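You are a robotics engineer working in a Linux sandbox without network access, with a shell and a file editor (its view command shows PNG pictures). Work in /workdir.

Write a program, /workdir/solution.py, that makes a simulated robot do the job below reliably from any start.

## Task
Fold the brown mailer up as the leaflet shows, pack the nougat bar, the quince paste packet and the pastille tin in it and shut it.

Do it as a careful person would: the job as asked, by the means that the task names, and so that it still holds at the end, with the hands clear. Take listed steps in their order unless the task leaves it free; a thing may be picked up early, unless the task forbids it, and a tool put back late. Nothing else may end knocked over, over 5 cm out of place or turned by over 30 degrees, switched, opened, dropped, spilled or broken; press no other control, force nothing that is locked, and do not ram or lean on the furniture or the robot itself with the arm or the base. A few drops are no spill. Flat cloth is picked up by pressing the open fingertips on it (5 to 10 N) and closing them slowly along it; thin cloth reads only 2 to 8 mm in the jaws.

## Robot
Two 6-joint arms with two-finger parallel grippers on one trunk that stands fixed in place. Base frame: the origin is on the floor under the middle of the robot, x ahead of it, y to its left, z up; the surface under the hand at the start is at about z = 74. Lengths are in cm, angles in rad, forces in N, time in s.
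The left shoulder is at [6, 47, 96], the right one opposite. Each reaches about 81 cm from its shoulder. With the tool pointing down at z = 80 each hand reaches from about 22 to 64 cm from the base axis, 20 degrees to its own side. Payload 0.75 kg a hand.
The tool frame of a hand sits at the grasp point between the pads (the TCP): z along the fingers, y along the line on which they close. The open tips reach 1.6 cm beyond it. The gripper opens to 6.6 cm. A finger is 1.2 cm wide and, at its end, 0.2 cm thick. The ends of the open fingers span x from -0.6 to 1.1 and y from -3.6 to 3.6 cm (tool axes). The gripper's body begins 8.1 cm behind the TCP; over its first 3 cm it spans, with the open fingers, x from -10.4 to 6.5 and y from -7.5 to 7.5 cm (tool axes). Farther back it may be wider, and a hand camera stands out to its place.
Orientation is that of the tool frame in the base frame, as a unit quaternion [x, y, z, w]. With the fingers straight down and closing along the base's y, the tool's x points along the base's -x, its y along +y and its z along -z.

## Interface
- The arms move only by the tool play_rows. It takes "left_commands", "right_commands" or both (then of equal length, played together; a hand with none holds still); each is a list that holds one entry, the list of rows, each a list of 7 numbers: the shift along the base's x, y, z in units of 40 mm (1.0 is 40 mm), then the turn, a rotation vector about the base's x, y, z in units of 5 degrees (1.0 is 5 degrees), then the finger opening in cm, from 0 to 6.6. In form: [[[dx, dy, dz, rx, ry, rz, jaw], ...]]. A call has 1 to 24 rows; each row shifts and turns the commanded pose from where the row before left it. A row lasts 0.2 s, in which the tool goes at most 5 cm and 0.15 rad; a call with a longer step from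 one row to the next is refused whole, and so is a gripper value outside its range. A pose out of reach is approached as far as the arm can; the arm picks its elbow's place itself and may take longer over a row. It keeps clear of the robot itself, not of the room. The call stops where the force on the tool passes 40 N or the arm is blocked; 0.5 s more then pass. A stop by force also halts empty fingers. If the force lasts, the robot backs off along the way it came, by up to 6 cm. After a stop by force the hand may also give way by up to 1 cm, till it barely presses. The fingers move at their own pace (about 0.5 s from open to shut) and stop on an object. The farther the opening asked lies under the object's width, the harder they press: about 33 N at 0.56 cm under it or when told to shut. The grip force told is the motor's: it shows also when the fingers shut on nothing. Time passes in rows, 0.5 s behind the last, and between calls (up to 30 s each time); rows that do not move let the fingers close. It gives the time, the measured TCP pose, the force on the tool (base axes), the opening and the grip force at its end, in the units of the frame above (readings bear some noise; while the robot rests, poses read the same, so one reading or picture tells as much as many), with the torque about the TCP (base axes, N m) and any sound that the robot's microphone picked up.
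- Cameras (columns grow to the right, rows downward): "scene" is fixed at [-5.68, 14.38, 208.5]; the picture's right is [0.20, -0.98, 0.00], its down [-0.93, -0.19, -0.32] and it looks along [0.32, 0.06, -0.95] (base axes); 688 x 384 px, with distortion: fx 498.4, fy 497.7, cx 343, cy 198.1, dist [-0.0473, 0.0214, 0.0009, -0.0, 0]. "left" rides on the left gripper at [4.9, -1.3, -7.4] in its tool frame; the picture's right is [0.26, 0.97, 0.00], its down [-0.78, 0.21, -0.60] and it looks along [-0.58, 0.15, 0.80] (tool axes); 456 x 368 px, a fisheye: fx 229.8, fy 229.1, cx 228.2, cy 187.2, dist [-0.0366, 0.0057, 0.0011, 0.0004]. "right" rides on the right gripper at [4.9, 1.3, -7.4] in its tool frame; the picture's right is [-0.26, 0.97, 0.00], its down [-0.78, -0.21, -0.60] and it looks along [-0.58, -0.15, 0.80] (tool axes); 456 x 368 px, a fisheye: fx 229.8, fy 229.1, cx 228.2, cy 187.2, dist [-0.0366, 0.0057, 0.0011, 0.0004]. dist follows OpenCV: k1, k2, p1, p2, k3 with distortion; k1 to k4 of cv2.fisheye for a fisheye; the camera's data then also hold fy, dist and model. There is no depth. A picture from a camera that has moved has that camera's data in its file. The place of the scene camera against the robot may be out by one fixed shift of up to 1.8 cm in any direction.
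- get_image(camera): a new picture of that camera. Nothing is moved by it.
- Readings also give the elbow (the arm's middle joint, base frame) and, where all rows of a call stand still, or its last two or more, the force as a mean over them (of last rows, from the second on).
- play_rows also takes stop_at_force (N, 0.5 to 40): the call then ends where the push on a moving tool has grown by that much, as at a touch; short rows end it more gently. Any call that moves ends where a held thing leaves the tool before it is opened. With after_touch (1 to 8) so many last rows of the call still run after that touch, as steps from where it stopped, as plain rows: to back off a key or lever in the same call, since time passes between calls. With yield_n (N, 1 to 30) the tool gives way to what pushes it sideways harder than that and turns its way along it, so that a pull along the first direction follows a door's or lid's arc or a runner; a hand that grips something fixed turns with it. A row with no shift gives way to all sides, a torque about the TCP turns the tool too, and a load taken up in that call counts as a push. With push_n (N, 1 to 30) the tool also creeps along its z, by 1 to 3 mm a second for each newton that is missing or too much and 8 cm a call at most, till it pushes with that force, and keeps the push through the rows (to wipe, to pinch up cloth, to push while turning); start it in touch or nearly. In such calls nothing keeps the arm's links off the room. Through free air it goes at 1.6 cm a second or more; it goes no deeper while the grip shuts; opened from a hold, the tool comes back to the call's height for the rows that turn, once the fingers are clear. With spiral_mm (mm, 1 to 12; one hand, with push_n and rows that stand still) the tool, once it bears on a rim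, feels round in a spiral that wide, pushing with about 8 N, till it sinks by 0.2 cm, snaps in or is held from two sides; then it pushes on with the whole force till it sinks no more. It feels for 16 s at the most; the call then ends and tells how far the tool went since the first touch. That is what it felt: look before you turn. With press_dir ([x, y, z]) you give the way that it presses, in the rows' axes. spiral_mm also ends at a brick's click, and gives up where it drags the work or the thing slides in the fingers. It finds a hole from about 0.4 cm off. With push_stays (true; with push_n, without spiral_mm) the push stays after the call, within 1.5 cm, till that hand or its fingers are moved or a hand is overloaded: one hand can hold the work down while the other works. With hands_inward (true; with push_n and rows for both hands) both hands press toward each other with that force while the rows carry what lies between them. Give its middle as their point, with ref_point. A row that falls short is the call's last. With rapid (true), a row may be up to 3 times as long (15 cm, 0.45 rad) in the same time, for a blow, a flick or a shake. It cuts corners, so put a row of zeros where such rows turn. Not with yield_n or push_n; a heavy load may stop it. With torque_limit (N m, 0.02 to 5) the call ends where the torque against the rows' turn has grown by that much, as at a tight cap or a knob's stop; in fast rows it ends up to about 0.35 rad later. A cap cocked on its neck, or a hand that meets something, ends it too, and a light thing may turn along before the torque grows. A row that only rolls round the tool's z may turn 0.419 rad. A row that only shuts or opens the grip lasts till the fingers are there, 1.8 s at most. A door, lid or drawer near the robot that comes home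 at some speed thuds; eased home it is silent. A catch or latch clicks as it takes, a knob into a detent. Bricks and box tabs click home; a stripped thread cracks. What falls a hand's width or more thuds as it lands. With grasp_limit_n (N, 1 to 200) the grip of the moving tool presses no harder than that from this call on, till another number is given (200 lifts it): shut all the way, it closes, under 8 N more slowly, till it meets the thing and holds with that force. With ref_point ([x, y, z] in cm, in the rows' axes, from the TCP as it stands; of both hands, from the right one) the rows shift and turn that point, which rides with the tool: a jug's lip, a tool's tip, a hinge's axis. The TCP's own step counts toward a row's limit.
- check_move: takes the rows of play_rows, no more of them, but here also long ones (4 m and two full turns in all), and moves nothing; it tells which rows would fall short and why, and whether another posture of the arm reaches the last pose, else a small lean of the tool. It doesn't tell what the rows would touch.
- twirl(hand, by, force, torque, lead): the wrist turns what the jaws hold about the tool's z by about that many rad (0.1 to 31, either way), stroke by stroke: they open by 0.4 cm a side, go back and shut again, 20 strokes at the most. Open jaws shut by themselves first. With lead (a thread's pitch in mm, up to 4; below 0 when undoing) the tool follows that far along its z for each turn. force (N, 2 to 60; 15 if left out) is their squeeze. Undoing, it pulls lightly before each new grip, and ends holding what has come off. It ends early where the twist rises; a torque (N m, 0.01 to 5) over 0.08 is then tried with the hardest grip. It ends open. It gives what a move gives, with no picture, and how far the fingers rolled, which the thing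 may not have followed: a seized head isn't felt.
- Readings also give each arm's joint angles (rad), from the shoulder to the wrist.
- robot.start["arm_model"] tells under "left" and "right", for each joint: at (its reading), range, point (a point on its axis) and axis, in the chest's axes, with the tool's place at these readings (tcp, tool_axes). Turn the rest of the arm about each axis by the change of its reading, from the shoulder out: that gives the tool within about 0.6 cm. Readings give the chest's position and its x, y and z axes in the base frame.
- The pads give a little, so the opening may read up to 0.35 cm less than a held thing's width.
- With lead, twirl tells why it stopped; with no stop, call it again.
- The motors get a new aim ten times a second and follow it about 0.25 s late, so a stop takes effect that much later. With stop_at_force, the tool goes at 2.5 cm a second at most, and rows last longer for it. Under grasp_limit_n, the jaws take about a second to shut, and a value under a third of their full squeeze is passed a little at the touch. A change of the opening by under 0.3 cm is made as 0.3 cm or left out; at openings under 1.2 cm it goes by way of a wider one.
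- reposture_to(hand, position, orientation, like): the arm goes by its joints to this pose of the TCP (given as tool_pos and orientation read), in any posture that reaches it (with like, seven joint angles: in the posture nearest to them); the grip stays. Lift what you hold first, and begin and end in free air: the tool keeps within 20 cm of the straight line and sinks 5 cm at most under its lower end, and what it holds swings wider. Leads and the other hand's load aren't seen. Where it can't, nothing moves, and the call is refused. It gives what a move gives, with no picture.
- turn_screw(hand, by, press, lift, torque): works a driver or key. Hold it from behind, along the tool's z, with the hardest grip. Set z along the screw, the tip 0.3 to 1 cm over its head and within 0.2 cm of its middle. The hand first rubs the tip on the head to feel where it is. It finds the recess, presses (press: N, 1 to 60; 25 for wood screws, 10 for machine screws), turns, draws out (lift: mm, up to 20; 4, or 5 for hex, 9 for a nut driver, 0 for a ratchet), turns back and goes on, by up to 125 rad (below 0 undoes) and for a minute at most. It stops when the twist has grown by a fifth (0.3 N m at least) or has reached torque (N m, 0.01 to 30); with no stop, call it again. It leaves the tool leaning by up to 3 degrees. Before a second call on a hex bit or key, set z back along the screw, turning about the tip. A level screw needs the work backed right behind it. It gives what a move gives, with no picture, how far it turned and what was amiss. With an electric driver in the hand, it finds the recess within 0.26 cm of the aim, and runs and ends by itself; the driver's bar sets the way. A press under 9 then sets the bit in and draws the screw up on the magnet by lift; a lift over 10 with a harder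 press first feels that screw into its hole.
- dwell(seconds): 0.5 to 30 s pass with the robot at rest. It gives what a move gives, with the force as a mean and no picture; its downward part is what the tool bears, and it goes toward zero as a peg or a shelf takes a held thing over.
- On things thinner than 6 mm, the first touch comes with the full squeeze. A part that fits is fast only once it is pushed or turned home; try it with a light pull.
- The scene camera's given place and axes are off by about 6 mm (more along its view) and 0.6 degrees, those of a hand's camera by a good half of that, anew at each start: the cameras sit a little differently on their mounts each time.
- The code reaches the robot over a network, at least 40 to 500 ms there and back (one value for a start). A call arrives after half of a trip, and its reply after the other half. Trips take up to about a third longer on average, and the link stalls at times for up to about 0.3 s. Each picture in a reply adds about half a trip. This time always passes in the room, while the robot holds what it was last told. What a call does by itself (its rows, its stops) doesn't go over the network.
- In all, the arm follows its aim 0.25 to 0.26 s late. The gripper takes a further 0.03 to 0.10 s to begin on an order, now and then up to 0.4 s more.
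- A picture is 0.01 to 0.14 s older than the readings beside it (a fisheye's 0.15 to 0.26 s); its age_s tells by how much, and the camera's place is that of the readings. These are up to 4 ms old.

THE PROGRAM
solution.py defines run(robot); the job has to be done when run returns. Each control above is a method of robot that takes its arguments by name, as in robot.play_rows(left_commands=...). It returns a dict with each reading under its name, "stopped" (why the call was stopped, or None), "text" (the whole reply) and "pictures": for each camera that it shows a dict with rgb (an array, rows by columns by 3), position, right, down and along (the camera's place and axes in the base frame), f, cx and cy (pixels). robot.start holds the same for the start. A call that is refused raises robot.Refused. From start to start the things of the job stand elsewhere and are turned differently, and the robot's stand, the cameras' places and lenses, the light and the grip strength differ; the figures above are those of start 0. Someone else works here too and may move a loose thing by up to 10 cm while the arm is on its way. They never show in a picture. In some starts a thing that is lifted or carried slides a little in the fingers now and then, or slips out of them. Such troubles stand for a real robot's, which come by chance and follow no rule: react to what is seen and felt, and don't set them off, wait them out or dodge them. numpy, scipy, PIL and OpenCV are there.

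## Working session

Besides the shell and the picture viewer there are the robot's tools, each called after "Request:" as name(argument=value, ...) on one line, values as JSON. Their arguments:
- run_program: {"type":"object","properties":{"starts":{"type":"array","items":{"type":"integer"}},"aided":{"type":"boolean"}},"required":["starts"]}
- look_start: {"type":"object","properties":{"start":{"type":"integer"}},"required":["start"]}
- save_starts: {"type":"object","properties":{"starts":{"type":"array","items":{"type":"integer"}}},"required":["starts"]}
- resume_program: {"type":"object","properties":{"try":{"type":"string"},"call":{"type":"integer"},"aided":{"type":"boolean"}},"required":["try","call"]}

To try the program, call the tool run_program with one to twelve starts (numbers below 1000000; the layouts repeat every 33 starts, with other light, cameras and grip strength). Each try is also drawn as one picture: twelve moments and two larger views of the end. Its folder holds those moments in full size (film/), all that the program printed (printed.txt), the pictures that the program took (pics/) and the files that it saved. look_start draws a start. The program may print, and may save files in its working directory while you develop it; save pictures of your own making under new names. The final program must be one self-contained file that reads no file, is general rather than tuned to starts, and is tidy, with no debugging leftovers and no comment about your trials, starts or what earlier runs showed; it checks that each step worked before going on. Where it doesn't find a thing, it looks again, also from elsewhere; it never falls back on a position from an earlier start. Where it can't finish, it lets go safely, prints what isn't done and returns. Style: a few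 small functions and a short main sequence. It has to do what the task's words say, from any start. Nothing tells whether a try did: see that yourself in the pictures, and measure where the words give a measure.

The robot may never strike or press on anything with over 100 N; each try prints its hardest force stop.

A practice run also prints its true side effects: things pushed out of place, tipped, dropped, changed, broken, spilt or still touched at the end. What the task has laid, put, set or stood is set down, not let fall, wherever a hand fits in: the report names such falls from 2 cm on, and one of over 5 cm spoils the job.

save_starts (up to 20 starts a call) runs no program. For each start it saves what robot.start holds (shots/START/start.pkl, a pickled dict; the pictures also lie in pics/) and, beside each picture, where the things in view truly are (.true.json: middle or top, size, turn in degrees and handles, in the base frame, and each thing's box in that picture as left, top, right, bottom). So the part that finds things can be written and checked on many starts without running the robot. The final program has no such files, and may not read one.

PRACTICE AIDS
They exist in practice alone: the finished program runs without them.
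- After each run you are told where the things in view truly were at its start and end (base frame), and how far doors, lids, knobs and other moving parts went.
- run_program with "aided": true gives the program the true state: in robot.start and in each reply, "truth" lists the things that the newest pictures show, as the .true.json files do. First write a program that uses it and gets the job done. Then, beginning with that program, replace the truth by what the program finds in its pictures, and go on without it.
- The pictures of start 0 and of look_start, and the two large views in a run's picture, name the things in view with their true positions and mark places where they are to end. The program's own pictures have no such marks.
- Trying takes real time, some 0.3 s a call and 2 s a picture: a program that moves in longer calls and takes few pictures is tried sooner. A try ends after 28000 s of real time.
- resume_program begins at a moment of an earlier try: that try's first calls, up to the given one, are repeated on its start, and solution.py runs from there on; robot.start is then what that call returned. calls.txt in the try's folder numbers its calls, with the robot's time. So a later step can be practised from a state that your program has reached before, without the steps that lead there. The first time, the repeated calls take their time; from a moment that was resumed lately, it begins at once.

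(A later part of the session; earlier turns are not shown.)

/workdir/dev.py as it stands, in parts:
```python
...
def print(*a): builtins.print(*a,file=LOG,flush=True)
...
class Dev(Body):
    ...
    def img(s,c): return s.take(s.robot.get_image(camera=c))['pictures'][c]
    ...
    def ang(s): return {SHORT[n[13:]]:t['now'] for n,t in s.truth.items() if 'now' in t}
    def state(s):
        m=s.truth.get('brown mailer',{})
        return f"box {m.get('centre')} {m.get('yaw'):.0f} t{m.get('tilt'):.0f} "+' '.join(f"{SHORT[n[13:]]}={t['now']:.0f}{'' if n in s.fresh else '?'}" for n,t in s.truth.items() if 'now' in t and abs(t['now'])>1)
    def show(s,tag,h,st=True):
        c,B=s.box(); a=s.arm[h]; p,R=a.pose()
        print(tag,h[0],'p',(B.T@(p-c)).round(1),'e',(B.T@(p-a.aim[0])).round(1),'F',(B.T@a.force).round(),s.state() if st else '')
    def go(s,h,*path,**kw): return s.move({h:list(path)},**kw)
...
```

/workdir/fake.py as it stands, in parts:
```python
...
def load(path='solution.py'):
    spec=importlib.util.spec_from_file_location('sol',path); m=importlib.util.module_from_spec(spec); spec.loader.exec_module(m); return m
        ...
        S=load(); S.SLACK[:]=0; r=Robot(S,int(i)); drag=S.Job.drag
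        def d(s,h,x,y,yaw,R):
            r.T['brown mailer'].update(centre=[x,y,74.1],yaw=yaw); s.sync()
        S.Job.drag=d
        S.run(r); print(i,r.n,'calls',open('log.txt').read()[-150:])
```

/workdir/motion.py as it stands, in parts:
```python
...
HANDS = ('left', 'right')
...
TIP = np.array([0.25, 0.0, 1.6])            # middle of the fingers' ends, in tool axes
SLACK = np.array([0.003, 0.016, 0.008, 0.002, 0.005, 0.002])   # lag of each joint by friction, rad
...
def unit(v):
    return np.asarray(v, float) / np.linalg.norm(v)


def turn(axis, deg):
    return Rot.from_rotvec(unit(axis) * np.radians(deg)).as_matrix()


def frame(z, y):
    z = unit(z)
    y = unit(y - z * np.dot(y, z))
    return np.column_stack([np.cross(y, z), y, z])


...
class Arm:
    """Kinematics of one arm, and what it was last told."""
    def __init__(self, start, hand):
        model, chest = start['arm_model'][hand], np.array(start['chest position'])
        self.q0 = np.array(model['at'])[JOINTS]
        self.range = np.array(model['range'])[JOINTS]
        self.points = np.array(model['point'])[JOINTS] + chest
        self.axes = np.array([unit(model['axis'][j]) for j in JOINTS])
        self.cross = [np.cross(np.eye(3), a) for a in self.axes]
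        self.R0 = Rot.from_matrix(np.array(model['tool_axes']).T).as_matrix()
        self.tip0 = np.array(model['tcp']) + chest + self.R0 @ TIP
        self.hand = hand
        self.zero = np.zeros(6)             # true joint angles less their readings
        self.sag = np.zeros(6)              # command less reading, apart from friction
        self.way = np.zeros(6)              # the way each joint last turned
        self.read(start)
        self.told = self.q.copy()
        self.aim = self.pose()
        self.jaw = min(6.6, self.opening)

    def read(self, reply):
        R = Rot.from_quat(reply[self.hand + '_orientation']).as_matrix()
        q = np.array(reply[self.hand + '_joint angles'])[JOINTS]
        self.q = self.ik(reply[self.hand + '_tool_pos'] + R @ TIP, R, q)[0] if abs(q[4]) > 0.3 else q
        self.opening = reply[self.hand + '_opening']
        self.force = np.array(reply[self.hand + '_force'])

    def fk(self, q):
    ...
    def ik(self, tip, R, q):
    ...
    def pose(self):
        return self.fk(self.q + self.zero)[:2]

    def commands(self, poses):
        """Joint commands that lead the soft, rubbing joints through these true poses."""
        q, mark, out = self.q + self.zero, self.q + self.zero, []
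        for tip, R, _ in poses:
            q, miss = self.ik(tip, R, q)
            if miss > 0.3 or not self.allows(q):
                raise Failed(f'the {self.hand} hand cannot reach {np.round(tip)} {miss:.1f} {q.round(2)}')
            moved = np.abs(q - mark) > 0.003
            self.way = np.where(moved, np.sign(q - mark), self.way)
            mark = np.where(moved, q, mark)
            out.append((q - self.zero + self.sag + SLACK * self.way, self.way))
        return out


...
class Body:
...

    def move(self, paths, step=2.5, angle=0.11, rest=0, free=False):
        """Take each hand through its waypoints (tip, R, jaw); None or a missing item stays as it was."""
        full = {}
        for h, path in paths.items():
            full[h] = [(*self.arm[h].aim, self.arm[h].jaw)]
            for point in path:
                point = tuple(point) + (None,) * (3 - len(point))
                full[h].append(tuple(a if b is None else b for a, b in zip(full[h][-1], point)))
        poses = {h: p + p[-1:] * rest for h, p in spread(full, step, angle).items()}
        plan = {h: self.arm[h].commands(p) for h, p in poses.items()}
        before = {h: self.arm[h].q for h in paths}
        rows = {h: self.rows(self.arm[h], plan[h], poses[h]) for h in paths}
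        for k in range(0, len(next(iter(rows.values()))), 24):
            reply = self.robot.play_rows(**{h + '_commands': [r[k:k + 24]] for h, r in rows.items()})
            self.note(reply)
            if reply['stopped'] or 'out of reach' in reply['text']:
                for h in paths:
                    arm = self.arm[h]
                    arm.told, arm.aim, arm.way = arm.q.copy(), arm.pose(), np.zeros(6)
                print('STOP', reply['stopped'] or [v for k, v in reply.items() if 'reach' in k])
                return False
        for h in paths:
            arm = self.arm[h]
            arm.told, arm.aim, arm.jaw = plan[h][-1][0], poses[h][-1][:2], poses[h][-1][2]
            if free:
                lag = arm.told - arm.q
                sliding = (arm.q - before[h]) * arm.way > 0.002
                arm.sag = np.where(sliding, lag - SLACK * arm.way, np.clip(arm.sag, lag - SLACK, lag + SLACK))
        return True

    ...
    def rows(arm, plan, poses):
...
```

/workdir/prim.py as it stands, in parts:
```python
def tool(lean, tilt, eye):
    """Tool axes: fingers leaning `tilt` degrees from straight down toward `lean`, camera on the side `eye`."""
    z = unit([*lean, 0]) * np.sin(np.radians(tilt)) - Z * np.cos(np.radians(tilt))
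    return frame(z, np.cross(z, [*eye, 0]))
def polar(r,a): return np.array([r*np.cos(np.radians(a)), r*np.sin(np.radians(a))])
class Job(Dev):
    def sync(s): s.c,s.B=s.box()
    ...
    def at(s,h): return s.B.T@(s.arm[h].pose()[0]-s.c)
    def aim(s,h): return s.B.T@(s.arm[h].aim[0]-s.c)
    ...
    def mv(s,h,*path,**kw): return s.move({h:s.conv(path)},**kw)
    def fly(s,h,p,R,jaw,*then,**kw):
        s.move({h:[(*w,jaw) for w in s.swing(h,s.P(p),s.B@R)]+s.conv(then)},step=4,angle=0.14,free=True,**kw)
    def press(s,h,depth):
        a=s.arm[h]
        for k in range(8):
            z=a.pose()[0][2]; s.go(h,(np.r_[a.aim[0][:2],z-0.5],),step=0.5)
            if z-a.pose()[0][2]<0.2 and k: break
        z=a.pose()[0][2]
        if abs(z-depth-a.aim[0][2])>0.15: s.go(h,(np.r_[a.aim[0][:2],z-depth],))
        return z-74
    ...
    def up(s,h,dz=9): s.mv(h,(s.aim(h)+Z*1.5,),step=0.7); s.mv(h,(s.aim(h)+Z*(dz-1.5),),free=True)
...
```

```bash
cd /workdir && cat > fitk.py <<'E'
import sys,pickle,numpy as np
from motion import *
np.set_printoptions(suppress=True,precision=2,linewidth=200)
D=pickle.load(open(sys.argv[1]+'/data.pkl','rb'))
for h in HANDS:
    A=Arm(D[0]['rep'],h); rows=[]
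    for d in D:
        if d['tag'] in('pic','big'): continue
        r=d['rep']; A.read(r); p,R,J=A.fk(A.q)
        qc,_=A.ik(d['cmd'][h][0],d['cmd'][h][1],A.q)
        J=J.copy(); J[:3]=(J[:3]+np.cross(J[3:].T,-R@TIP).T)/100
        rows.append((J,qc-A.q,np.array(r[h+'_force']),np.array(r[h+'_torque']),d['tag']))
    F=np.concatenate([r[2] for r in rows]); print(h,'F std',F.std())
    for name,f in (('inv6',lambda J:np.linalg.inv(J.T)[:3]),('pinv',lambda J:np.linalg.pinv(J[:3].T)),('inv3',lambda J:np.c_[np.linalg.inv(J[:3,:3].T),np.zeros((3,3))])):
        M=np.vstack([np.c_[f(J)*e,f(J)] for J,e,*_ in rows]); w=np.linalg.lstsq(M,F,rcond=None)[0]; print(name,w,'res',np.std(F-M@w).round(2))
    if h=='right':
        for J,e,f,m,t in rows[8:40:2]: print(t,(e*1000).round(),f,m,(J.T@np.r_[f,m]).round(1))
E
python fitk.py runs/006_start0
```

```text
left F std 5.482872970158489
inv6 [ -48.54 -112.    -95.64  -27.24   -5.86   25.24   -0.53    0.32   -0.61    0.1    -0.05    0.69] res 2.32
pinv [   -76.2     -80.71   -373.88   -147.12   -101.64 -80557.41     -0.6       1.74     -5.55      1.72      2.82   1597.68] res 2.8
inv3 [ -16.45  -75.84 -153.94   -0.     -0.      0.     -0.05   -0.04   -1.5     0.      0.      0.  ] res 3.14
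right F std 7.371131077828518
inv6 [ 127.56 -113.22  -36.55 -130.43  -21.24 -159.76    7.49    4.05    3.46  -10.71    4.1    -6.64] res 4.37
pinv [    13.81    -69.81   -359.69     31.49    -63.55 179079.94      0.62      6.33    -10.01     -8.22     13.05  -7450.91] res 4.16
inv3 [ -17.97  -57.28 -119.71    0.     -0.      0.      0.1     0.86    0.47    0.      0.      0.  ] res 5.59
small [  7.   6.   2.  -9. -17.  -1.] [6.6 5.3 0.8] [-0.16  0.19  0.15] [-0.5 -0.8 -2.8  0.2 -1.4 -0.1]
small [ -1. -17.   9.  -8.  -9.  -3.] [ 8.6  7.2 -3.4] [ 0.05 -0.29 -0.08] [-0.6  0.4 -3.1  0.2 -2.3 -0. ]
small [  5.  13.  -7. -17.  -8.   0.] [-12.8 -10.3  -2. ] [ 0.19 -0.14 -0.06] [ 0.6  1.5  4.3 -0.3  3.  -0. ]
small [  1. -36.  19. -18. -11. -10.] [13.9 11.  -1. ] [ 0.25 -0.15 -0.09] [-0.9 -0.4 -4.   0.3 -3.8 -0. ]
small [ -2. -26.  14.  -2.  -9.  -9.] [16.  12.7  1.2] [-0.09  0.27  0.03] [-0.8 -0.8 -4.5  0.3 -3.6  0. ]
small [  5. -23.  14.   3. -12.   0.] [13.3 11.1  1.6] [-0.19  0.11  0.08] [-0.8 -0.8 -4.1  0.1 -3.  -0. ]
small [  5. -27.  21. -18. -27.  -4.] [ 9.5 11.   0.1] [-0.08  0.22  0.06] [-0.4 -0.5 -3.9  0.5 -2.6 -0. ]
small [  7.  14.  12. -18. -27.  -0.] [1.9 2.  3.7] [-0.09  0.27 -0.05] [-0.2 -1.5 -1.5  0.4 -0.2  0.1]
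small [  7.  15.  -6.  -9. -13.   4.] [-10.1  -7.6  -0.3] [-0.14  0.22  0.08] [ 0.7  1.1  3.7 -0.1  2.8 -0. ]
small [ 6. 14. -6. -5. -1.  4.] [-11.6 -10.8  -2.5] [ 0.08 -0.25  0.  ] [ 0.5  1.8  4.5 -0.4  2.9 -0. ]
small [  2.   1.   6. -10. -21.   5.] [ 6.8  8.  -1.4] [-0.23  0.12  0.06] [-0.1  0.2 -3.   0.1 -1.8 -0. ]
small [  9.  34.  -9. -13. -16.  14.] [-6.6 -5.7 -1.4] [ 0.1  -0.25 -0.04] [ 0.5  0.9  3.3 -0.2  1.5 -0. ]
small [  6.  26. -17.  -8.  -8.   8.] [-8.9 -6.3  1.4] [-0.13  0.21  0.17] [ 0.7  0.5  3.5 -0.4  2.3 -0.1]
small [  0.  26. -17.  -7.  -2.  -1.] [-9.2 -6.1  0.4] [-0.03 -0.13 -0.03] [ 0.5  0.8  3.7 -0.5  2.  -0. ]
small [  7.   5.   7. -17. -17.  -3.] [-12.8  -9.   -2.6] [ 0.1  -0.16 -0.08] [ 1.8  1.1  3.7 -0.2  2.8 -0. ]
small [  6.   6.   9. -22. -20. -11.] [-14.2  -9.2  -3. ] [ 0.2  -0.14 -0.14] [ 1.9  1.4  4.2 -0.2  3.   0. ]
```

```bash
cd /workdir
python - <<'E'
s=open('motion.py').read()
s=s.replace("def commands(self, poses):","def commands(self, poses, lead=True):").replace("moved = np.abs(q - mark) > 0.003","moved = (np.abs(q - mark) > 0.003) & lead")
s=s.replace("rest=0, free=False):","rest=0, free=False, lead=True, **force):").replace("self.arm[h].commands(p) for","self.arm[h].commands(p, lead) for")
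s=s.replace("for h, r in rows.items()})","for h, r in rows.items()}, **force)")
s=s.replace("""            if free:
                lag""","""            arm.crept |= 'push_n' in force
            if free and arm.crept:
                arm.told, arm.aim, arm.crept = arm.q + arm.sag + SLACK * arm.way, arm.pose(), False
            elif free:
                lag""")
s=s.replace("        self.read(start)\n","        self.crept = False                  # force control has shifted the command\n        self.read(start)\n")
s=s.replace("np.zeros(6)\n                print","np.zeros(6)\n                    arm.crept = False\n                print")
open('motion.py','w').write(s)
E
cat > exp.py <<'E'
def hold(b,h,u,v,R,n=20):
    b.fly(h,(u,v,9),R,0); b.mv(h,((u,v,0.8),),free=True,rest=1)
    b.mv(h,(None,),rest=5,push_n=n,press_dir=[0,0,-1],push_stays=True); b.show('hold',h); b.sync()
def scoop(b,h,hinge,out,L,eye,mode,N,tilt=20,jaw=3,top=32):
    O=np.array([*out,0.]); H=np.array([*hinge,0.]); print('scoop',mode,N,tilt,jaw)
    R=tool(-O[:2],tilt,eye); off=R[:,1]*(jaw/2+.1)*np.sign(R[2,1]); Q=lambda r,z:H+O*r+Z*z+off
    b.fly(h,Q(L+1,6),R,jaw); b.mv(h,(Q(L+1,0.6),),free=True,rest=1)
    b.mv(h,(None,),rest=3,push_n=2,press_dir=[0,0,-1]); b.show('down',h); z=(b.at(h)-off)[2]
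    if mode=='force':
        b.mv(h,(Q(L-0.3,0.6),),step=0.4,lead=False)
        kw=dict(push_n=N,press_dir=list(b.B@-O),lead=False); b.mv(h,(None,),rest=5,**kw); b.show('in',h); r=L-0.3
    else:
        kw=dict(lead=False); r=L-N; b.mv(h,(Q(r,0.6),),step=0.4,**kw); b.show('in',h)
    for zz in (1.6,2.6,3.6,4.6,5.6,6.4):
        hgt=max(0,zz-2.2); b.mv(h,(Q(r-(L-np.sqrt(L*L-hgt*hgt)),zz),),step=0.3,**kw); b.show(f'up {zz}',h)
        if (b.at(h)-off)[2]-z>L*np.sin(np.radians(top)): break
    b.mv(h,(b.aim(h)+O*4+Z*1.5,),step=0.5,lead=False); b.show('off',h)
    b.mv(h,(b.aim(h)+Z*3,),free=True); b.sync()
def side(b,trials):
    h='right'
    hold(b,'left',-5,0,tool((1,0),15,(0,-1))); b.img('left'); b.img('scene')
    for t in trials:
        scoop(b,h,(16.5,0),(1,0),6.42,(0,-1),*t); A=b.ang()
        if A['Ro']*2+A['Rt']+A['Ri']>14: break
    else: return
    def chain(a,f,d=4.0): return np.array([9.33,0.135])+polar(6.5,a)+polar(0.66,a+f/2)+polar(d,a+f)+polar(0.25,a+f-90)
    def W(a,f,jaw=0,tilt=25,d=4.0):
        R=tool((-1,0),tilt,(0,-1)); p=chain(a,f,d); return (np.array([p[0],0,p[1]])+R[:,1]*np.sign(R[0,1])*(jaw/2+0.1),R,jaw)
    b.fly(h,(24,0,7),tool((-1,0),45,(0,-1)),0); b.mv(h,((24,0,0.6),),((22.6,0,0.6),),free=True,step=1); b.show('under',h); b.mv(h,((21,0,2.2),),step=0.5); b.show('lift',h)
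    seq=[(5,45),(25,40),(50,35),(75,35),(95,35),(115,35),(130,35)]
    for k,(a,f) in enumerate(seq):
        b.mv(h,*[W(*s) for s in seq[max(0,k-4):k+1]],step=0.9); b.show(f'{a},{f}',h)
        if k in (0,2,3,4,6):
            b.mv(h,*[W(*s) for s in seq[max(0,k-4):k][::-1]],(W(*seq[max(0,k-4)])[0]+[2.5,0,0],),step=1.2); b.show('  rest',h)
        if k in(2,6): b.img('left'); b.img(h)
    b.mv(h,*[W(*s) for s in seq[2:4]],W(85,50,4),W(90,55,6.6),W(92,75,6.6),W(92,90,6.6,20),step=0.7); b.show('open',h)
    for f,tilt in ((105,20),(120,15),(135,10),(150,5),(165,0),(180,0)):
        p=chain(90,f); jaw=min(6.6,(np.interp(f,(105,135),(10.3,9.6))-p[0])/np.cos(np.radians(tilt)))
        b.mv(h,W(90,f,jaw,tilt),step=0.4); b.show(f'f{f} jaw {jaw:.1f} {b.arm[h].opening}',h)
        if f in(120,180): b.img('left'); b.img(h)
    b.mv(h,(None,None,0.3),rest=3); b.show(f'squeeze {b.arm[h].opening}',h)
    b.mv(h,(None,None,4),rest=3); b.show('opened',h); b.up(h); b.show('up',h); b.img('left'); b.img(h)
def run(robot):
    b=Job(robot); b.sync(); x=round(b.c[0],1)
    b.go('right',([37,-25,90],frame(-Z,Y),0),free=True)
    try: side(b,{30.6:[('force',6),('force',10),('force',8,40,1.5),('pos',1.5,45,0)],34.0:[('pos',1.5),('pos',2.2),('force',8,45,0),('pos',1.5,45,0)]}[x])
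    except Failed as e: print('FAILED',e)
    print('time',b.t)
E
cat motion.py dev.py prim.py exp.py > solution.py && sed -i 's/^        S.run(r)/        S.Job.ang=lambda s:dict(Ro=20,Rt=20,Ri=20,F=30)\n        S.run(r)/' fake.py && python fake.py 0 6 | grep -a "time\|FAIL\|fast"
```

```text
time 107.1
FAILED the right hand cannot reach [33. -7. 77.] 0.0 [ 0.84  0.51  1.94 -2.25 -0.41  3.27]
time 39.3
```

Request:
run_program(starts=[0,6], aided=true)

```text
start 0: the program ran to its end; ended at 107 s after 57 calls; force stops 0; side effects: treat box is still touched; treat box right inner is still touched; picture: runs/012_start0/film.png
truly, at the start (base frame, cm): brown mailer middle [30.6, 9.8, 74.1], turned -79.0 degrees; nougat bar middle [44.0, 35.9, 74.8], turned -155.0 degrees; brown mailer inside top [31.0, 9.8, 74.3], turned -79.0 degrees; quince paste packet middle [44.6, -9.4, 74.8], turned -15.0 degrees; pastille tin middle [41.0, 47.5, 74.8], turned -3.0 degrees; brown mailer right outer wall middle [33.0, -2.6, 74.1], turned to -0.0 degrees (shut 90.0, open 0.0); brown mailer right front ear middle [24.2, -3.2, 74.1], turned to -0.0 degrees (shut 90.0, open 0.0); brown mailer front wall middle [21.9, 8.1, 74.1], turned to 0.0 degrees (shut 90.0, open 0.0); brown mailer right wall top middle [33.7, -6.1, 74.1], turned to 0.0 degrees (shut 90.0, open 0.0); brown mailer right back ear middle [41.4, 0.1, 74.1], turned to 0.0 degrees (shut 90.0, open 0.0); brown mailer right inner wall middle [34.3, -9.6, 74.1], turned to 0.0 degrees (shut 90.0, open 0.0); brown mailer back wall middle [39.4, 11.4, 74.1], turned to -0.0 degrees (shut 90.0, open 0.0); brown mailer left front ear middle [19.9, 19.4, 74.1], turned to -0.0 degrees (shut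 90.0, open 0.0); brown mailer left outer wall middle [28.3, 22.1, 74.1], turned to -0.0 degrees (shut 90.0, open 0.0); brown mailer right lid wing middle [50.0, 2.7, 74.1], turned to 0.0 degrees (shut 90.0, open 0.0); brown mailer left back ear middle [37.1, 22.7, 74.1], turned to 0.0 degrees (shut 90.0, open 0.0)
truly, at the end (base frame, cm): brown mailer middle [31.3, 8.9, 74.1], turned -79.0 degrees; nougat bar middle [44.0, 35.9, 74.8], turned -155.0 degrees; brown mailer inside top [31.7, 9.0, 74.3], turned -79.0 degrees; quince paste packet middle [44.8, -9.5, 74.8], turned -14.0 degrees; pastille tin middle [41.0, 47.5, 74.8], turned -3.0 degrees; brown mailer right inner wall middle [32.6, 2.2, 83.9], turned to 29.1 degrees (shut 90.0, open 0.0); brown mailer right wall top middle [33.0, 0.4, 81.0], turned to 0.7 degrees (shut 90.0, open 0.0); brown mailer left outer wall middle [28.8, 21.2, 74.2], turned to 0.0 degrees (shut 90.0, open 0.0); brown mailer right outer wall middle [33.1, 0.0, 77.4], turned to 95.2 degrees (shut 90.0, open 0.0); brown mailer left back ear middle [37.6, 21.9, 74.2], turned to 0.0 degrees (shut 90.0, open 0.0); brown mailer back wall middle [40.0, 10.7, 74.1], turned to -0.0 degrees (shut 90.0, open 0.0); brown mailer left wall top middle [28.1, 24.8, 74.2], turned to -0.0 degrees (shut 90.0, open 0.0); brown mailer left front ear middle [20.4, 18.4, 74.2], turned to 0.0 degrees (shut 90.0, open 0.0); brown mailer front wall middle [22.6, 7.1, 74.2], turned to 0.0 degrees (shut 90.0, open 0.0); brown mailer left inner wall middle [27.4, 28.2, 74.2], turned to -0.0 degrees (shut 90.0, open 0.0); brown mailer right back ear middle [42.1, -0.6, 74.2], turned to 0.0 degrees (shut 90.0, open 0.0)
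truly, parts that move: brown mailer right outer wall turns from 90 (shut) to 0 (open) degrees: -0 at the start, -0 to 139.7 on the way, 95.2 at the end; brown mailer right front ear turns from 90 (shut) to 0 (open) degrees: -0 at the start, -0 to -0 on the way, 0 at the end; brown mailer front wall turns from 90 (shut) to 0 (open) degrees: 0 at the start, 0 to 0 on the way, 0 at the end; brown mailer right wall top turns from 90 (shut) to 0 (open) degrees: 0 at the start, 0 to 13.1 on the way, 0.7 at the end; brown mailer right back ear turns from 90 (shut) to 0 (open) degrees: 0 at the start, 0 to 0 on the way, 0 at the end; brown mailer right inner wall turns from 90 (shut) to 0 (open) degrees: 0 at the start, 0 to 56.7 on the way, 29.1 at the end; brown mailer back wall turns from 90 (shut) to 0 (open) degrees: -0 at the start, -0 to -0 on the way, -0 at the end; brown mailer left front ear turns from 90 (shut) to 0 (open) degrees: -0 at the start, -0 to -0 on the way, 0 at the end

start 6: the program ran to its end; ended at 92 s after 54 calls; force stops 1, the hardest at 40 N; side effects: treat box is still touched; picture: runs/012_start6/film.png
truly, at the start (base frame, cm): brown mailer middle [34.0, 12.4, 74.1], turned -94.0 degrees; nougat bar middle [26.1, 46.5, 74.8], turned 12.0 degrees; brown mailer inside top [34.4, 12.4, 74.3], turned -94.0 degrees; quince paste packet middle [24.4, -17.4, 74.8], turned -137.0 degrees; pastille tin middle [40.6, 44.3, 74.8], turned 46.0 degrees; brown mailer right outer wall middle [33.2, -0.1, 74.1], turned to -0.0 degrees (shut 90.0, open 0.0); brown mailer right front ear middle [24.5, 1.5, 74.1], turned to -0.0 degrees (shut 90.0, open 0.0); brown mailer right wall top middle [33.0, -3.7, 74.1], turned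 to 0.0 degrees (shut 90.0, open 0.0); brown mailer right inner wall middle [32.7, -7.2, 74.1], turned to 0.0 degrees (shut 90.0, open 0.0); brown mailer front wall middle [25.1, 13.0, 74.1], turned to 0.0 degrees (shut 90.0, open 0.0); brown mailer right back ear middle [42.0, 0.4, 74.1], turned to 0.0 degrees (shut 90.0, open 0.0); brown mailer back wall middle [42.9, 11.9, 74.1], turned to -0.0 degrees (shut 90.0, open 0.0); brown mailer left inner wall middle [35.3, 32.1, 74.1], turned to 0.0 degrees (shut 90.0, open 0.0); brown mailer right lid wing middle [51.0, 0.7, 74.1], turned to 0.0 degrees (shut 90.0, open 0.0); brown mailer left front ear middle [26.0, 24.5, 74.1], turned to -0.0 degrees (shut 90.0, open 0.0); brown mailer left outer wall middle [34.8, 25.0, 74.1], turned to -0.0 degrees (shut 90.0, open 0.0)
truly, at the end (base frame, cm): brown mailer middle [38.8, 22.8, 74.2], turned -101.0 degrees; nougat bar middle [26.1, 46.5, 74.8], turned 12.0 degrees; brown mailer inside top [39.2, 22.8, 74.3], turned -101.0 degrees; quince paste packet middle [24.4, -17.4, 74.8], turned -137.0 degrees; pastille tin middle [41.9, 49.7, 74.8], turned 62.0 degrees; brown mailer right outer wall middle [36.5, 10.4, 74.2], turned to 0.1 degrees (shut 90.0, open 0.0); brown mailer right front ear middle [28.1, 13.1, 74.2], turned to 0.0 degrees (shut 90.0, open 0.0); brown mailer front wall middle [30.1, 24.5, 74.2], turned to 0.0 degrees (shut 90.0, open 0.0); brown mailer right wall top middle [35.8, 6.9, 74.2], turned to -0.2 degrees (shut 90.0, open 0.0); brown mailer right inner wall middle [35.2, 3.5, 74.5], turned to 6.1 degrees (shut 90.0, open 0.0); brown mailer right back ear middle [45.3, 9.9, 74.2], turned to 0.0 degrees (shut 90.0, open 0.0); brown mailer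 back wall middle [47.6, 21.2, 74.2], turned to -0.0 degrees (shut 90.0, open 0.0); brown mailer left front ear middle [32.3, 35.7, 74.2], turned to 0.0 degrees (shut 90.0, open 0.0); brown mailer left outer wall middle [41.2, 35.2, 74.2], turned to 0.0 degrees (shut 90.0, open 0.0); brown mailer right lid wing middle [54.2, 9.1, 74.2], turned to 0.0 degrees (shut 90.0, open 0.0); brown mailer left back ear middle [49.6, 32.5, 74.2], turned to 0.0 degrees (shut 90.0, open 0.0)
truly, parts that move: brown mailer right outer wall turns from 90 (shut) to 0 (open) degrees: -0 at the start, -0 to 9.5 on the way, 0.1 at the end; brown mailer right front ear turns from 90 (shut) to 0 (open) degrees: -0 at the start, -0 to -0 on the way, 0 at the end; brown mailer right wall top turns from 90 (shut) to 0 (open) degrees: 0 at the start, -0.9 to 13.5 on the way, -0.2 at the end; brown mailer right inner wall turns from 90 (shut) to 0 (open) degrees: 0 at the start, 0 to 18.6 on the way, 6.1 at the end; brown mailer front wall turns from 90 (shut) to 0 (open) degrees: 0 at the start, 0 to 0 on the way, 0 at the end; brown mailer right back ear turns from 90 (shut) to 0 (open) degrees: 0 at the start, 0 to 0 on the way, 0 at the end; brown mailer back wall turns from 90 (shut) to 0 (open) degrees: -0 at the start, -0 to -0 on the way, -0 at the end; brown mailer left inner wall turns from 90 (shut) to 0 (open) degrees: 0 at the start, 0 to 0 on the way, -0 at the end
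```

```bash
cd /workdir; for i in 0 6; do echo == $i; cat runs/012_start$i/log.txt | cut -c1-200 | sed 's/74\.[0-9]\]//; s/ t0//'; done
```

```text
== 0
hold l p [-5.3  0.1  0.3] e [ 0.5  0.3 -0.5] F [-13.  -7.  24.] box [31.0, 9.1,  -79 
scoop force 6 20 3
down r p [22.3  0.1  0.8] e [-0.1  0.  -0.4] F [ 3. -4.  5.] box [31.0, 9.0,  -79 
in r p [21.4 -0.1  0.7] e [ 0.4  0.  -0.5] F [ 12. -12.   8.] box [31.1, 9.0,  -79 
up 1.6 r p [21.4 -0.1  0.8] e [ 0.4  0.  -1.4] F [ 7. -4. -2.] box [31.1, 9.0,  -79 
up 2.6 r p [21.3 -0.1  1. ] e [ 0.3  0.  -2.1] F [12. -3. -4.] box [31.1, 9.0,  -79 Ro=2
up 3.6 r p [21.2 -0.1  1.4] e [ 0.4  0.  -2.8] F [14. -0. -6.] box [31.1, 9.0,  -79 Ro=2 Rt=1 Ri=1
up 4.6 r p [21.  -0.   2.2] e [ 0.5  0.1 -2.9] F [18. -4. -5.] box [31.1, 9.0,  -79 Rt=6 Ri=8
up 5.6 r p [20.5  0.   3.6] e [ 0.5  0.1 -2.6] F [17. -5. -1.] box [31.1, 9.0,  -79 Rt=12 Ri=15
up 6.4 r p [19.7  0.1  5.1] e [ 0.2  0.2 -1.9] F [11. -1.  1.] box [31.1, 9.0,  -79 Rt=12 Ri=30
off r p [22.1  0.1  6.7] e [-1.3  0.2 -1.8] F [-6.  9. -5.] box [31.1, 9.0,  -79 Ro=3 Ri=13
under r p [22.5 -0.3  0.6] e [-0.1 -0.3 -0. ] F [ 3. -7.  6.] box [31.1, 9.0,  -79 Ro=3 Ri=13
lift r p [21.4  0.3  2.1] e [ 0.4  0.4 -0.1] F [ 8. -4. -3.] box [31.2, 9.0,  -79 Rt=8 Ri=26
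5,45 r p [19.   0.5  4.2] e [-0.2  0.6  0.3] F [ 3. -1. -5.] box [31.2, 9.0,  -79 Rt=13 Ri=55
  rest r p [21.4  0.3  3.9] e [-0.3  0.4  0.1] F [-6.  9. -6.] box [31.2, 9.0,  -79 Ro=5 Rt=4 Ri=32
25,40 r p [17.5  0.5  6.9] e [-0.2  0.6  0. ] F [ 3.  0. -7.] box [31.2, 9.0,  -79 Ro=13 Rt=11 Ri=56
50,35 r p [14.1  0.4  9.7] e [-0.3  0.5  0.1] F [ 2. -1. -7.] box [31.2, 9.0,  -79 Ro=36 Rt=11 Ri=57
  rest r p [21.4  0.4  4. ] e [-0.3  0.5  0.1] F [-5. 10. -6.] box [31.2, 9.0,  -79 Ro=14 Rt=1 Ri=30
75,35 r p [ 9.4  0.4 11.1] e [-0.5  0.5  0.2] F [  9. -10.   1.] box [31.2, 9.0,  -79 Ro=70 Rt=7 Ri=46
  rest r p [21.3  0.3  3.9] e [-0.4  0.4  0.1] F [-5.  9. -5.] box [31.2, 9.0,  -79 Ro=23 Rt=1 Ri=30
95,35 r p [ 5.7  0.3 10.5] e [-0.5  0.4  0.1] F [ 10. -10.   0.] box [31.2, 9.0,  -79 Ro=94 Rt=5 Ri=40
  rest r p [21.5  0.5  3.9] e [-0.2  0.6  0. ] F [-4. 10. -6.] box [31.2, 9.0,  -79 Ro=44 Rt=1 Ri=30
115,35 r p [2.2 0.3 8.7] e [-0.6  0.4 -0. ] F [ 11. -10.   1.] box [31.2, 8.9,  -79 Ro=114 Rt=5 Ri=40
130,35 r p [0.1 0.3 6.6] e [-0.6  0.4 -0.1] F [ 11. -10.   3.] box [31.2, 8.9,  -79 Ro=130 Rt=4 Ri=37
  rest r p [16.3  0.5  9.7] e [-0.5  0.7  0. ] F [-7. 11. -4.] box [31.3, 8.9,  -79 Ro=66 Rt=2 Ri=30
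open r p [6.9 0.3 6.3] e [-0.7  0.4  0.2] F [ 9. -9.  2.] box [31.3, 8.9,  -79 Ro=118 Rt=4 Ri=37
f105 jaw 5.8 5.81 r p [6.9 0.2 5.4] e [-0.7  0.4  0.2] F [-2.  2.  4.] box [31.3, 8.9,  -79 Ro=125 Rt=4 Ri=38
f120 jaw 4.9 5.0 r p [6.8 0.3 4.8] e [-0.7  0.5  0.3] F [ 10. -10.   3.] box [31.3, 8.9,  -79 Ro=134 Rt=3 Ri=31
f135 jaw 3.9 3.92 r p [7.1 0.3 4.1] e [-0.6  0.5  0.2] F [10. -9.  3.] box [31.3, 8.9,  -79 Ro=138 Rt=2 Ri=30
f150 jaw 3.1 3.11 r p [7.3 0.2 3.6] e [-0.7  0.4  0.3] F [ 12. -10.   4.] box [31.3, 8.9,  -79 Ro=138 Rt=2 Ri=30
f165 jaw 2.2 2.24 r p [7.8 0.3 3.1] e [-0.6  0.4  0.2] F [ 13. -10.   3.] box [31.3, 8.9,  -79 Ro=136 Rt=1 Ri=30
f180 jaw 1.2 1.15 r p [8.6 0.3 2.3] e [-0.3  0.4 -0.3] F [-13.  12.  -3.] box [31.3, 8.9,  -79 Ro=128 Rt=1 Ri=30
squeeze 0.28 r p [8.7 0.2 2.3] e [-0.3  0.4 -0.3] F [ 3. -2. -5.] box [31.3, 8.9,  -79 Ro=118 Rt=1 Ri=30
opened r p [9.  0.5 2.4] e [ 0.   0.6 -0.2] F [ 4. -1. -1.] box [31.3, 8.9,  -79 Ro=140 Ri=29
up r p [ 8.3  0.1 11.1] e [-0.6  0.3 -0.6] F [ 1. -1. -6.] box [31.3, 8.9,  -79 Ro=96 Ri=29
time 106.5
== 6
hold l p [-4.9  0.   0.6] e [ 0.5  0.4 -0.2] F [ -9. -10.  28.] box [34.4, 12.0,  -94 
scoop pos 1.5 20 3
down r p [22.5 -0.   0.7] e [ 0.1 -0.  -0.4] F [ 5. -6.  6.] box [34.4, 12.0,  -94 
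in r p [21.1  0.1  0.6] e [ 1.1  0.6 -0.5] F [ 27. -14.  18.] box [34.5, 12.1,  -93 
up 1.6 r p [21.1  0.1  0.7] e [ 1.1  0.5 -1.4] F [17. -7.  2.] box [34.5, 12.1,  -93 
up 2.6 r p [21.2 -0.2  0.8] e [ 1.2  0.2 -2.4] F [ 6. -1. -6.] box [34.5, 12.1,  -93 
up 3.6 r p [21.2 -0.2  1.4] e [ 1.3  0.2 -2.8] F [ 6.  1. -8.] box [34.5, 12.1,  -93 Ro=2 Rt=1
up 4.6 r p [21.  -0.3  2.3] e [ 1.4  0.2 -2.8] F [ 9. -1. -8.] box [34.5, 12.1,  -93 Ro=2 Rt=5 Ri=5
up 5.6 r p [20.6 -0.3  3.1] e [ 1.6  0.2 -3. ] F [12. -3. -7.] box [34.5, 12.1,  -93 Rt=11 Ri=11
up 6.4 r p [20.1 -0.1  4.1] e [ 1.6  0.3 -2.9] F [16. -6. -2.] box [34.5, 12.1,  -93 Rt=14 Ri=19
off r p [22.4 -0.4  6.6] e [-0.   0.1 -1.8] F [-10.   7.  -5.] box [34.5, 12.1,  -93 Ri=5
scoop pos 2.2 20 3
down r p [22.3  0.   0.7] e [-0.1  0.  -0.5] F [ 5. -4.  6.] box [34.5, 12.1,  -93 Ri=5
STOP stopped in row 8 (right hand): the force on the tool passed its limit at 40 N (the readings are from after the stop); the commanded pose is now the measured one
in r p [21.1  0.2  0.7] e [0. 0. 0.] F [-0.  3.  4.] box [34.6, 12.2,  -93 Ri=5
up 1.6 r p [21.   0.2  1.5] e [-0.3  0.6 -0.6] F [10. -6.  2.] box [35.0, 14.2,  -93 Ro=2 Ri=7
up 2.6 r p [21.4  0.1  1.4] e [ 0.1  0.5 -1.7] F [ 5. -2. -4.] box [35.0, 14.2,  -93 Ri=7
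up 3.6 r p [21.3 -0.   1.9] e [ 0.1  0.4 -2.3] F [ 3. -2. -8.] box [35.0, 14.2,  -93 Ri=7
up 4.6 r p [21.   0.1  2.8] e [ 0.2  0.5 -2.3] F [ 3. -2. -7.] box [35.0, 14.2,  -93 Ri=7
up 5.6 r p [20.5  0.1  3.8] e [ 0.1  0.5 -2.4] F [ 3. -1. -7.] box [35.0, 14.2,  -93 Ri=7
up 6.4 r p [19.8  0.1  4.6] e [ 0.   0.5 -2.4] F [ 4. -1. -7.] box [35.0, 14.2,  -93 Ri=7
off r p [23.   0.3  7. ] e [-0.8  0.7 -1.5] F [-10.   7.  -4.] box [35.0, 14.2,  -93 Ri=7
scoop force 8 45 0
down r p [23.8  0.3  0.7] e [-0.1  0.3 -0. ] F [ 3. -4. -1.] box [35.0, 14.2,  -93 Ri=7
in r p [22.6  0.5  1.5] e [-1.1  0.9  0.9] F [10. -7.  5.] box [35.1, 15.4,  -92 Rt=2 Ri=9
up 1.6 r p [22.7  0.7  1.7] e [-1.9  0.6  0. ] F [ 8. -4.  1.] box [35.4, 16.2,  -94 Ro=1 Rt=2 Ri=9
up 2.6 r p [22.7  0.7  2.1] e [-3.1  0.3 -0.5] F [ 7. -2. -2.] box [36.1, 17.4,  -96 Ro=3 Rt=3 Ri=9
up 3.6 r p [22.6  0.5  2.8] e [-4.3  0.1 -0.9] F [ 6. -2. -3.] box [36.7, 18.6,  -97 Ro=4 Rt=4 Ri=11
up 4.6 r p [22.5  0.5  3.7] e [-5.6 -0.  -1. ] F [ 7. -2. -3.] box [37.2, 20.0,  -98 Ro=6 Rt=6 Ri=13
up 5.6 r p [22.   0.8  4.9] e [-7.  -0.4 -0.7] F [ 8. -2. -2.] box [37.8, 21.4,  -100 Ro=10 Rt=9 Ri=16
off r p [25.4  1.3  6.4] e [-7.6 -0.3 -0.8] F [-11.   5.  -7.] box [37.8, 21.4,  -100 Ri=6
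scoop pos 1.5 45 0
down r p [23.8  0.   0.4] e [-0.1  0.  -0.3] F [13. -7. 10.] box [37.8, 21.4,  -100 Ri=6
in r p [22.7  0.6  0.4] e [ 0.4  0.7 -0.3] F [21. -6. 18.] box [38.5, 22.3,  -101 Ri=6
up 1.6 r p [22.8  0.5  0.3] e [ 0.3  0.7 -1.3] F [7. 0. 2.] box [38.6, 22.4,  -101 Ri=6
up 2.6 r p [23.   0.2  0.3] e [ 0.5  0.5 -2.4] F [-3.  4. -8.] box [38.6, 22.4,  -101 Ri=6
up 3.6 r p [22.9 -0.   1.1] e [ 0.5  0.2 -2.6] F [-4.  3. -8.] box [38.6, 22.4,  -101 Ro=1 Ri=6
up 4.6 r p [22.8 -0.1  1.7] e [ 0.8  0.1 -2.9] F [ 3.  0. -6.] box [38.6, 22.4,  -101 Ro=3 Rt=1 Ri=7
up 5.6 r p [22.5 -0.1  2.4] e [ 1.   0.2 -3.2] F [ 5. -1. -5.] box [38.6, 22.4,  -101 Ro=3 Rt=5 Ri=11
up 6.4 r p [22.2 -0.1  3.3] e [ 0.9  0.3 -3.2] F [ 5. -0. -6.] box [38.8, 22.7,  -101 Ro=3 Rt=9 Ri=16
off r p [25.2  0.1  5.8] e [-0.1  0.4 -2.2] F [-12.   4.  -8.] box [38.8, 22.8,  -101 Ri=6
time 91.8
```

```bash
cd /workdir
python - <<'E'
s=open('prim.py').read()
a=s.index("    def press(s"); 
s=s[:a]+'''    def hold(s,h,u,v,R,n=20,jaw=0):
        s.fly(h,(u,v,9),R,jaw); s.mv(h,((u,v,0.8),),free=True,rest=1)
        s.mv(h,(None,),rest=5,push_n=n,press_dir=[0,0,-1],push_stays=True); s.show('hold',h); s.sync()
    def up(s,h,dz=9): s.mv(h,(s.aim(h)+Z*3,),step=0.7); s.mv(h,(s.aim(h)+Z*(dz-3),),free=True); s.sync()
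    def drag(s,h,x,y,R):
        s.sync(); d=np.r_[x-s.c[0],y-s.c[1],0]; s.hold(h,0,2,R,6); a=s.arm[h]
        s.go(h,(a.aim[0]+d+unit(d)*0.6,),step=0.8,push_n=6,press_dir=[0,0,-1]); s.sync(); s.up(h); print('drag',s.state())
    def scoop(s,h,hinge,out,L,eye,tilt=20,jaw=3,side=0,N=6):
        O=np.array([*out,0.]); H=np.array([*hinge,0.])
        R=turn(O,side)@tool(-O[:2],tilt,eye); off=R[:,1]*(jaw/2+.1)*np.sign(R[2,1]); Q=lambda r,z:H+O*r+Z*z+off
        s.fly(h,Q(L+1,6),R,jaw); s.mv(h,(Q(L+1,0.6),),free=True,rest=1)
        s.mv(h,(None,),rest=3,push_n=2,press_dir=[0,0,-1]); s.show('down',h)
        s.mv(h,(Q(L-0.3,0.6),),step=0.4,lead=False)
        for a0,a1,d in ((0,0,0),(0,25,5),(25,50,35),(50,68,57)):
            path=[(Q(*(polar(L-0.3,a)+[0,0.6+(a1>0)*1.8])),) for a in np.linspace(a0,a1,3)]
            s.mv(h,*path,step=0.35,rest=3*(a1==0),lead=False,push_n=N,press_dir=list(s.B@-(O*polar(1,d)[0]+Z*polar(1,d)[1]))); s.show(f'scoop {a1}',h)
        s.mv(h,(s.aim(h)+O*2.5+Z*3,),step=0.6,lead=False); s.mv(h,(s.aim(h)+Z*2+O,),free=True); s.sync(); s.show('off',h)
'''
open('prim.py','w').write(s)
E
cat > exp.py <<'E'
def front(b):
    b.drag('left',40,8,tool((0,1),5,(0,-1))); h='right'
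    b.hold('left',1.5,4.5,tool((1,0),30,(0,-1))); b.img('left'); b.img('scene')
    b.scoop(h,(2.5,-5.65),(0,-1),6.45,(1,0),10,5)
    Q=lambda r,z:np.array([7,-5.65-r,z]); A=lambda a:(Q(*(polar(4.5,a)+polar(0.4,a-90)+[0,0.135])),)
    R=tool((-1,0.4),27,(0,-1)); b.fly(h,Q(7.5,8),R,0); b.mv(h,(Q(7.2,0.8),),free=True); b.mv(h,(Q(6,1),),A(55),step=0.7)
    for to in (100,140,160,178):
        b.mv(h,*[A(a) for a in np.linspace(55,to,9)],step=0.9); b.show(f'to {to}',h)
        if to==178:
            b.img('left'); b.mv(h,(b.aim(h)-Z*0.8,),rest=15); b.show('pressed',h)
        b.mv(h,*[A(a) for a in np.linspace(to,55,9)],step=0.9); b.show('rest',h)
    b.up(h,7); b.up('left'); b.hold('left',-7.5,1,tool((1,0),30,(0,-1))); b.img('left')
    def E(e,F,r=3.1):
        T=turn(X,90-F); C=np.array([9,0,3.4]); a=C+[-r,-0.9+0.65*e/180,0]; m=C+np.r_[polar(r,e)+polar(0.9-0.55*e/180,e-90),0]
        y=unit(m-a); return (np.array([0,-5.65,0])+T@((a+m)/2),T@frame(-Z,-y),float(np.clip(np.linalg.norm(m-a)-0.2,0.3,6.6)))
    F=b.ang()['F']; p,R,j=E(0,F); b.fly(h,p+[0,-1,7],R,j); b.mv(h,(p+[0,-1,0],),free=True)
    e0=0
    for e in (45,90,135,180):
        b.mv(h,*[E(x,np.interp(x,(0,90),(F,90))) for x in np.linspace(e0,e,6)],step=0.4,rest=4*(e==180)); e0=e; b.show(f'ear {e} {b.arm[h].opening}',h)
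    b.img(h); b.img('left')
    b.mv(h,*[E(x,np.interp(x,(0,180),(F,90))) for x in np.linspace(180,50,10)],step=0.6); b.show('rest',h); b.up(h); b.show('up',h); b.img(h); b.img('left')
    b.scoop(h,(16.5,0.5),(1,0),6.42,(0,-1))
    def chain(a,f,d=4.0): return np.array([9.33,0.135])+polar(6.5,a)+polar(0.66,a+f/2)+polar(d,a+f)+polar(0.25,a+f-90)
    def W(a,f,jaw=0,tilt=25,d=4.0):
        R=tool((-1,0),tilt,(0,-1)); p=chain(a,f,d); return (np.array([p[0],0,p[1]])+R[:,1]*np.sign(R[0,1])*(jaw/2+0.1),R,jaw)
    b.fly(h,(24,0,7),tool((-1,0),25,(0,-1)),0); b.mv(h,((23.5,0,0.7),),free=True); b.mv(h,((22,0,1.3),),W(5,55),step=0.7)
    for w in ((25,55),(50,55,3),(75,55,6.6),(90,55,6.6),(92,75,6.6),(92,90,6.6,20)):
        b.mv(h,W(*w),step=0.7); b.show(str(w),h)
    for f,tilt in ((105,20),(120,15),(135,10),(150,5),(165,0),(180,0)):
        p=chain(90,f); jaw=min(6.6,(np.interp(f,(105,135),(10.3,9.6))-p[0])/np.cos(np.radians(tilt)))
        b.mv(h,W(90,f,jaw,tilt),step=0.4); b.show(f'f{f} jaw {jaw:.1f} {b.arm[h].opening}',h)
        if f in(120,180): b.img('left'); b.img(h)
    b.mv(h,(None,None,0.3),rest=3); b.show(f'squeeze {b.arm[h].opening}',h)
    b.mv(h,(None,None,4),rest=3); b.show('opened',h); b.up(h); b.show('up',h); b.img('left'); b.img(h)
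def back(b):
    h='right'
    b.hold('left',-5,18,tool((1,0.5),25,(0,-1))); b.img('left'); b.img('scene')
    b.scoop(h,(8.25,18.8),(1,0),5.75,(0,-1),side=8)
    b.up('left'); b.hold('left',-15,0,tool((1,0),35,(0,-1))); b.img('left')
    def S(a):
        I=lambda *v:np.interp(a,(0,15,40,70,100,140,180),v); Rx=turn(X,a)
        el=I(40,30,14,14,16,32,35); z=turn(X,a)@np.array([-1,0,np.tan(np.radians(I(0,0,0,15,22,25,25)))]); z=unit(z)*np.cos(np.radians(el))-Z*np.sin(np.radians(el))
        return (np.array([0,5.65,0.135])+Rx@np.array([I(10.3,9.5,7.2,7,7,6,6),I(13,13,13,9,5.5,5,5),I(2.4,1.4,-0.4,-0.7,-0.7,-.5,-.5)]), frame(z,np.cross(z,-Y)))
    p,R=S(0); b.fly(h,p+[6,0,7],R,0); b.mv(h,((14.5,18.65,1.2),),((12,18.65,1.2),),free=True); b.show('under',h); b.img(h); b.mv(h,(p,),step=0.6); b.show('0',h)
    a0=0
    for to in (8,15,28,40,70,92,40,92,120,140,160,178,140,110,90,70):
        b.mv(h,*[S(a) for a in np.linspace(a0,to,7)[1:]],step=1.0,angle=0.06); b.show(f'to {to}',h); a0=to
        if to in (70,178): b.img('left'); b.img('scene')
    b.mv(h,(S(70)[0]+[9,2,0],)); b.show('out',h); b.img('left')
def run(robot):
    b=Job(robot); b.sync(); x=round(b.c[0],1)
    b.go('right',([37,-25,90],frame(-Z,Y),0),free=True)
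    try: {34.0:front,35.4:back}[x](b)
    except Failed as e: print('FAILED',e)
    print('time',b.t)
E
sed -i 's/def d(s,h,x,y,yaw,R):/def d(s,h,x,y,R):/; s/,yaw=yaw); s.sync/); s.sync/; s/F=30/F=85/' fake.py
cat motion.py dev.py prim.py exp.py > solution.py && python fake.py 6 26 | grep -a "time\|FAIL\|fast"
```

```text
time 161.70000000000005
time 88.29999999999997
```

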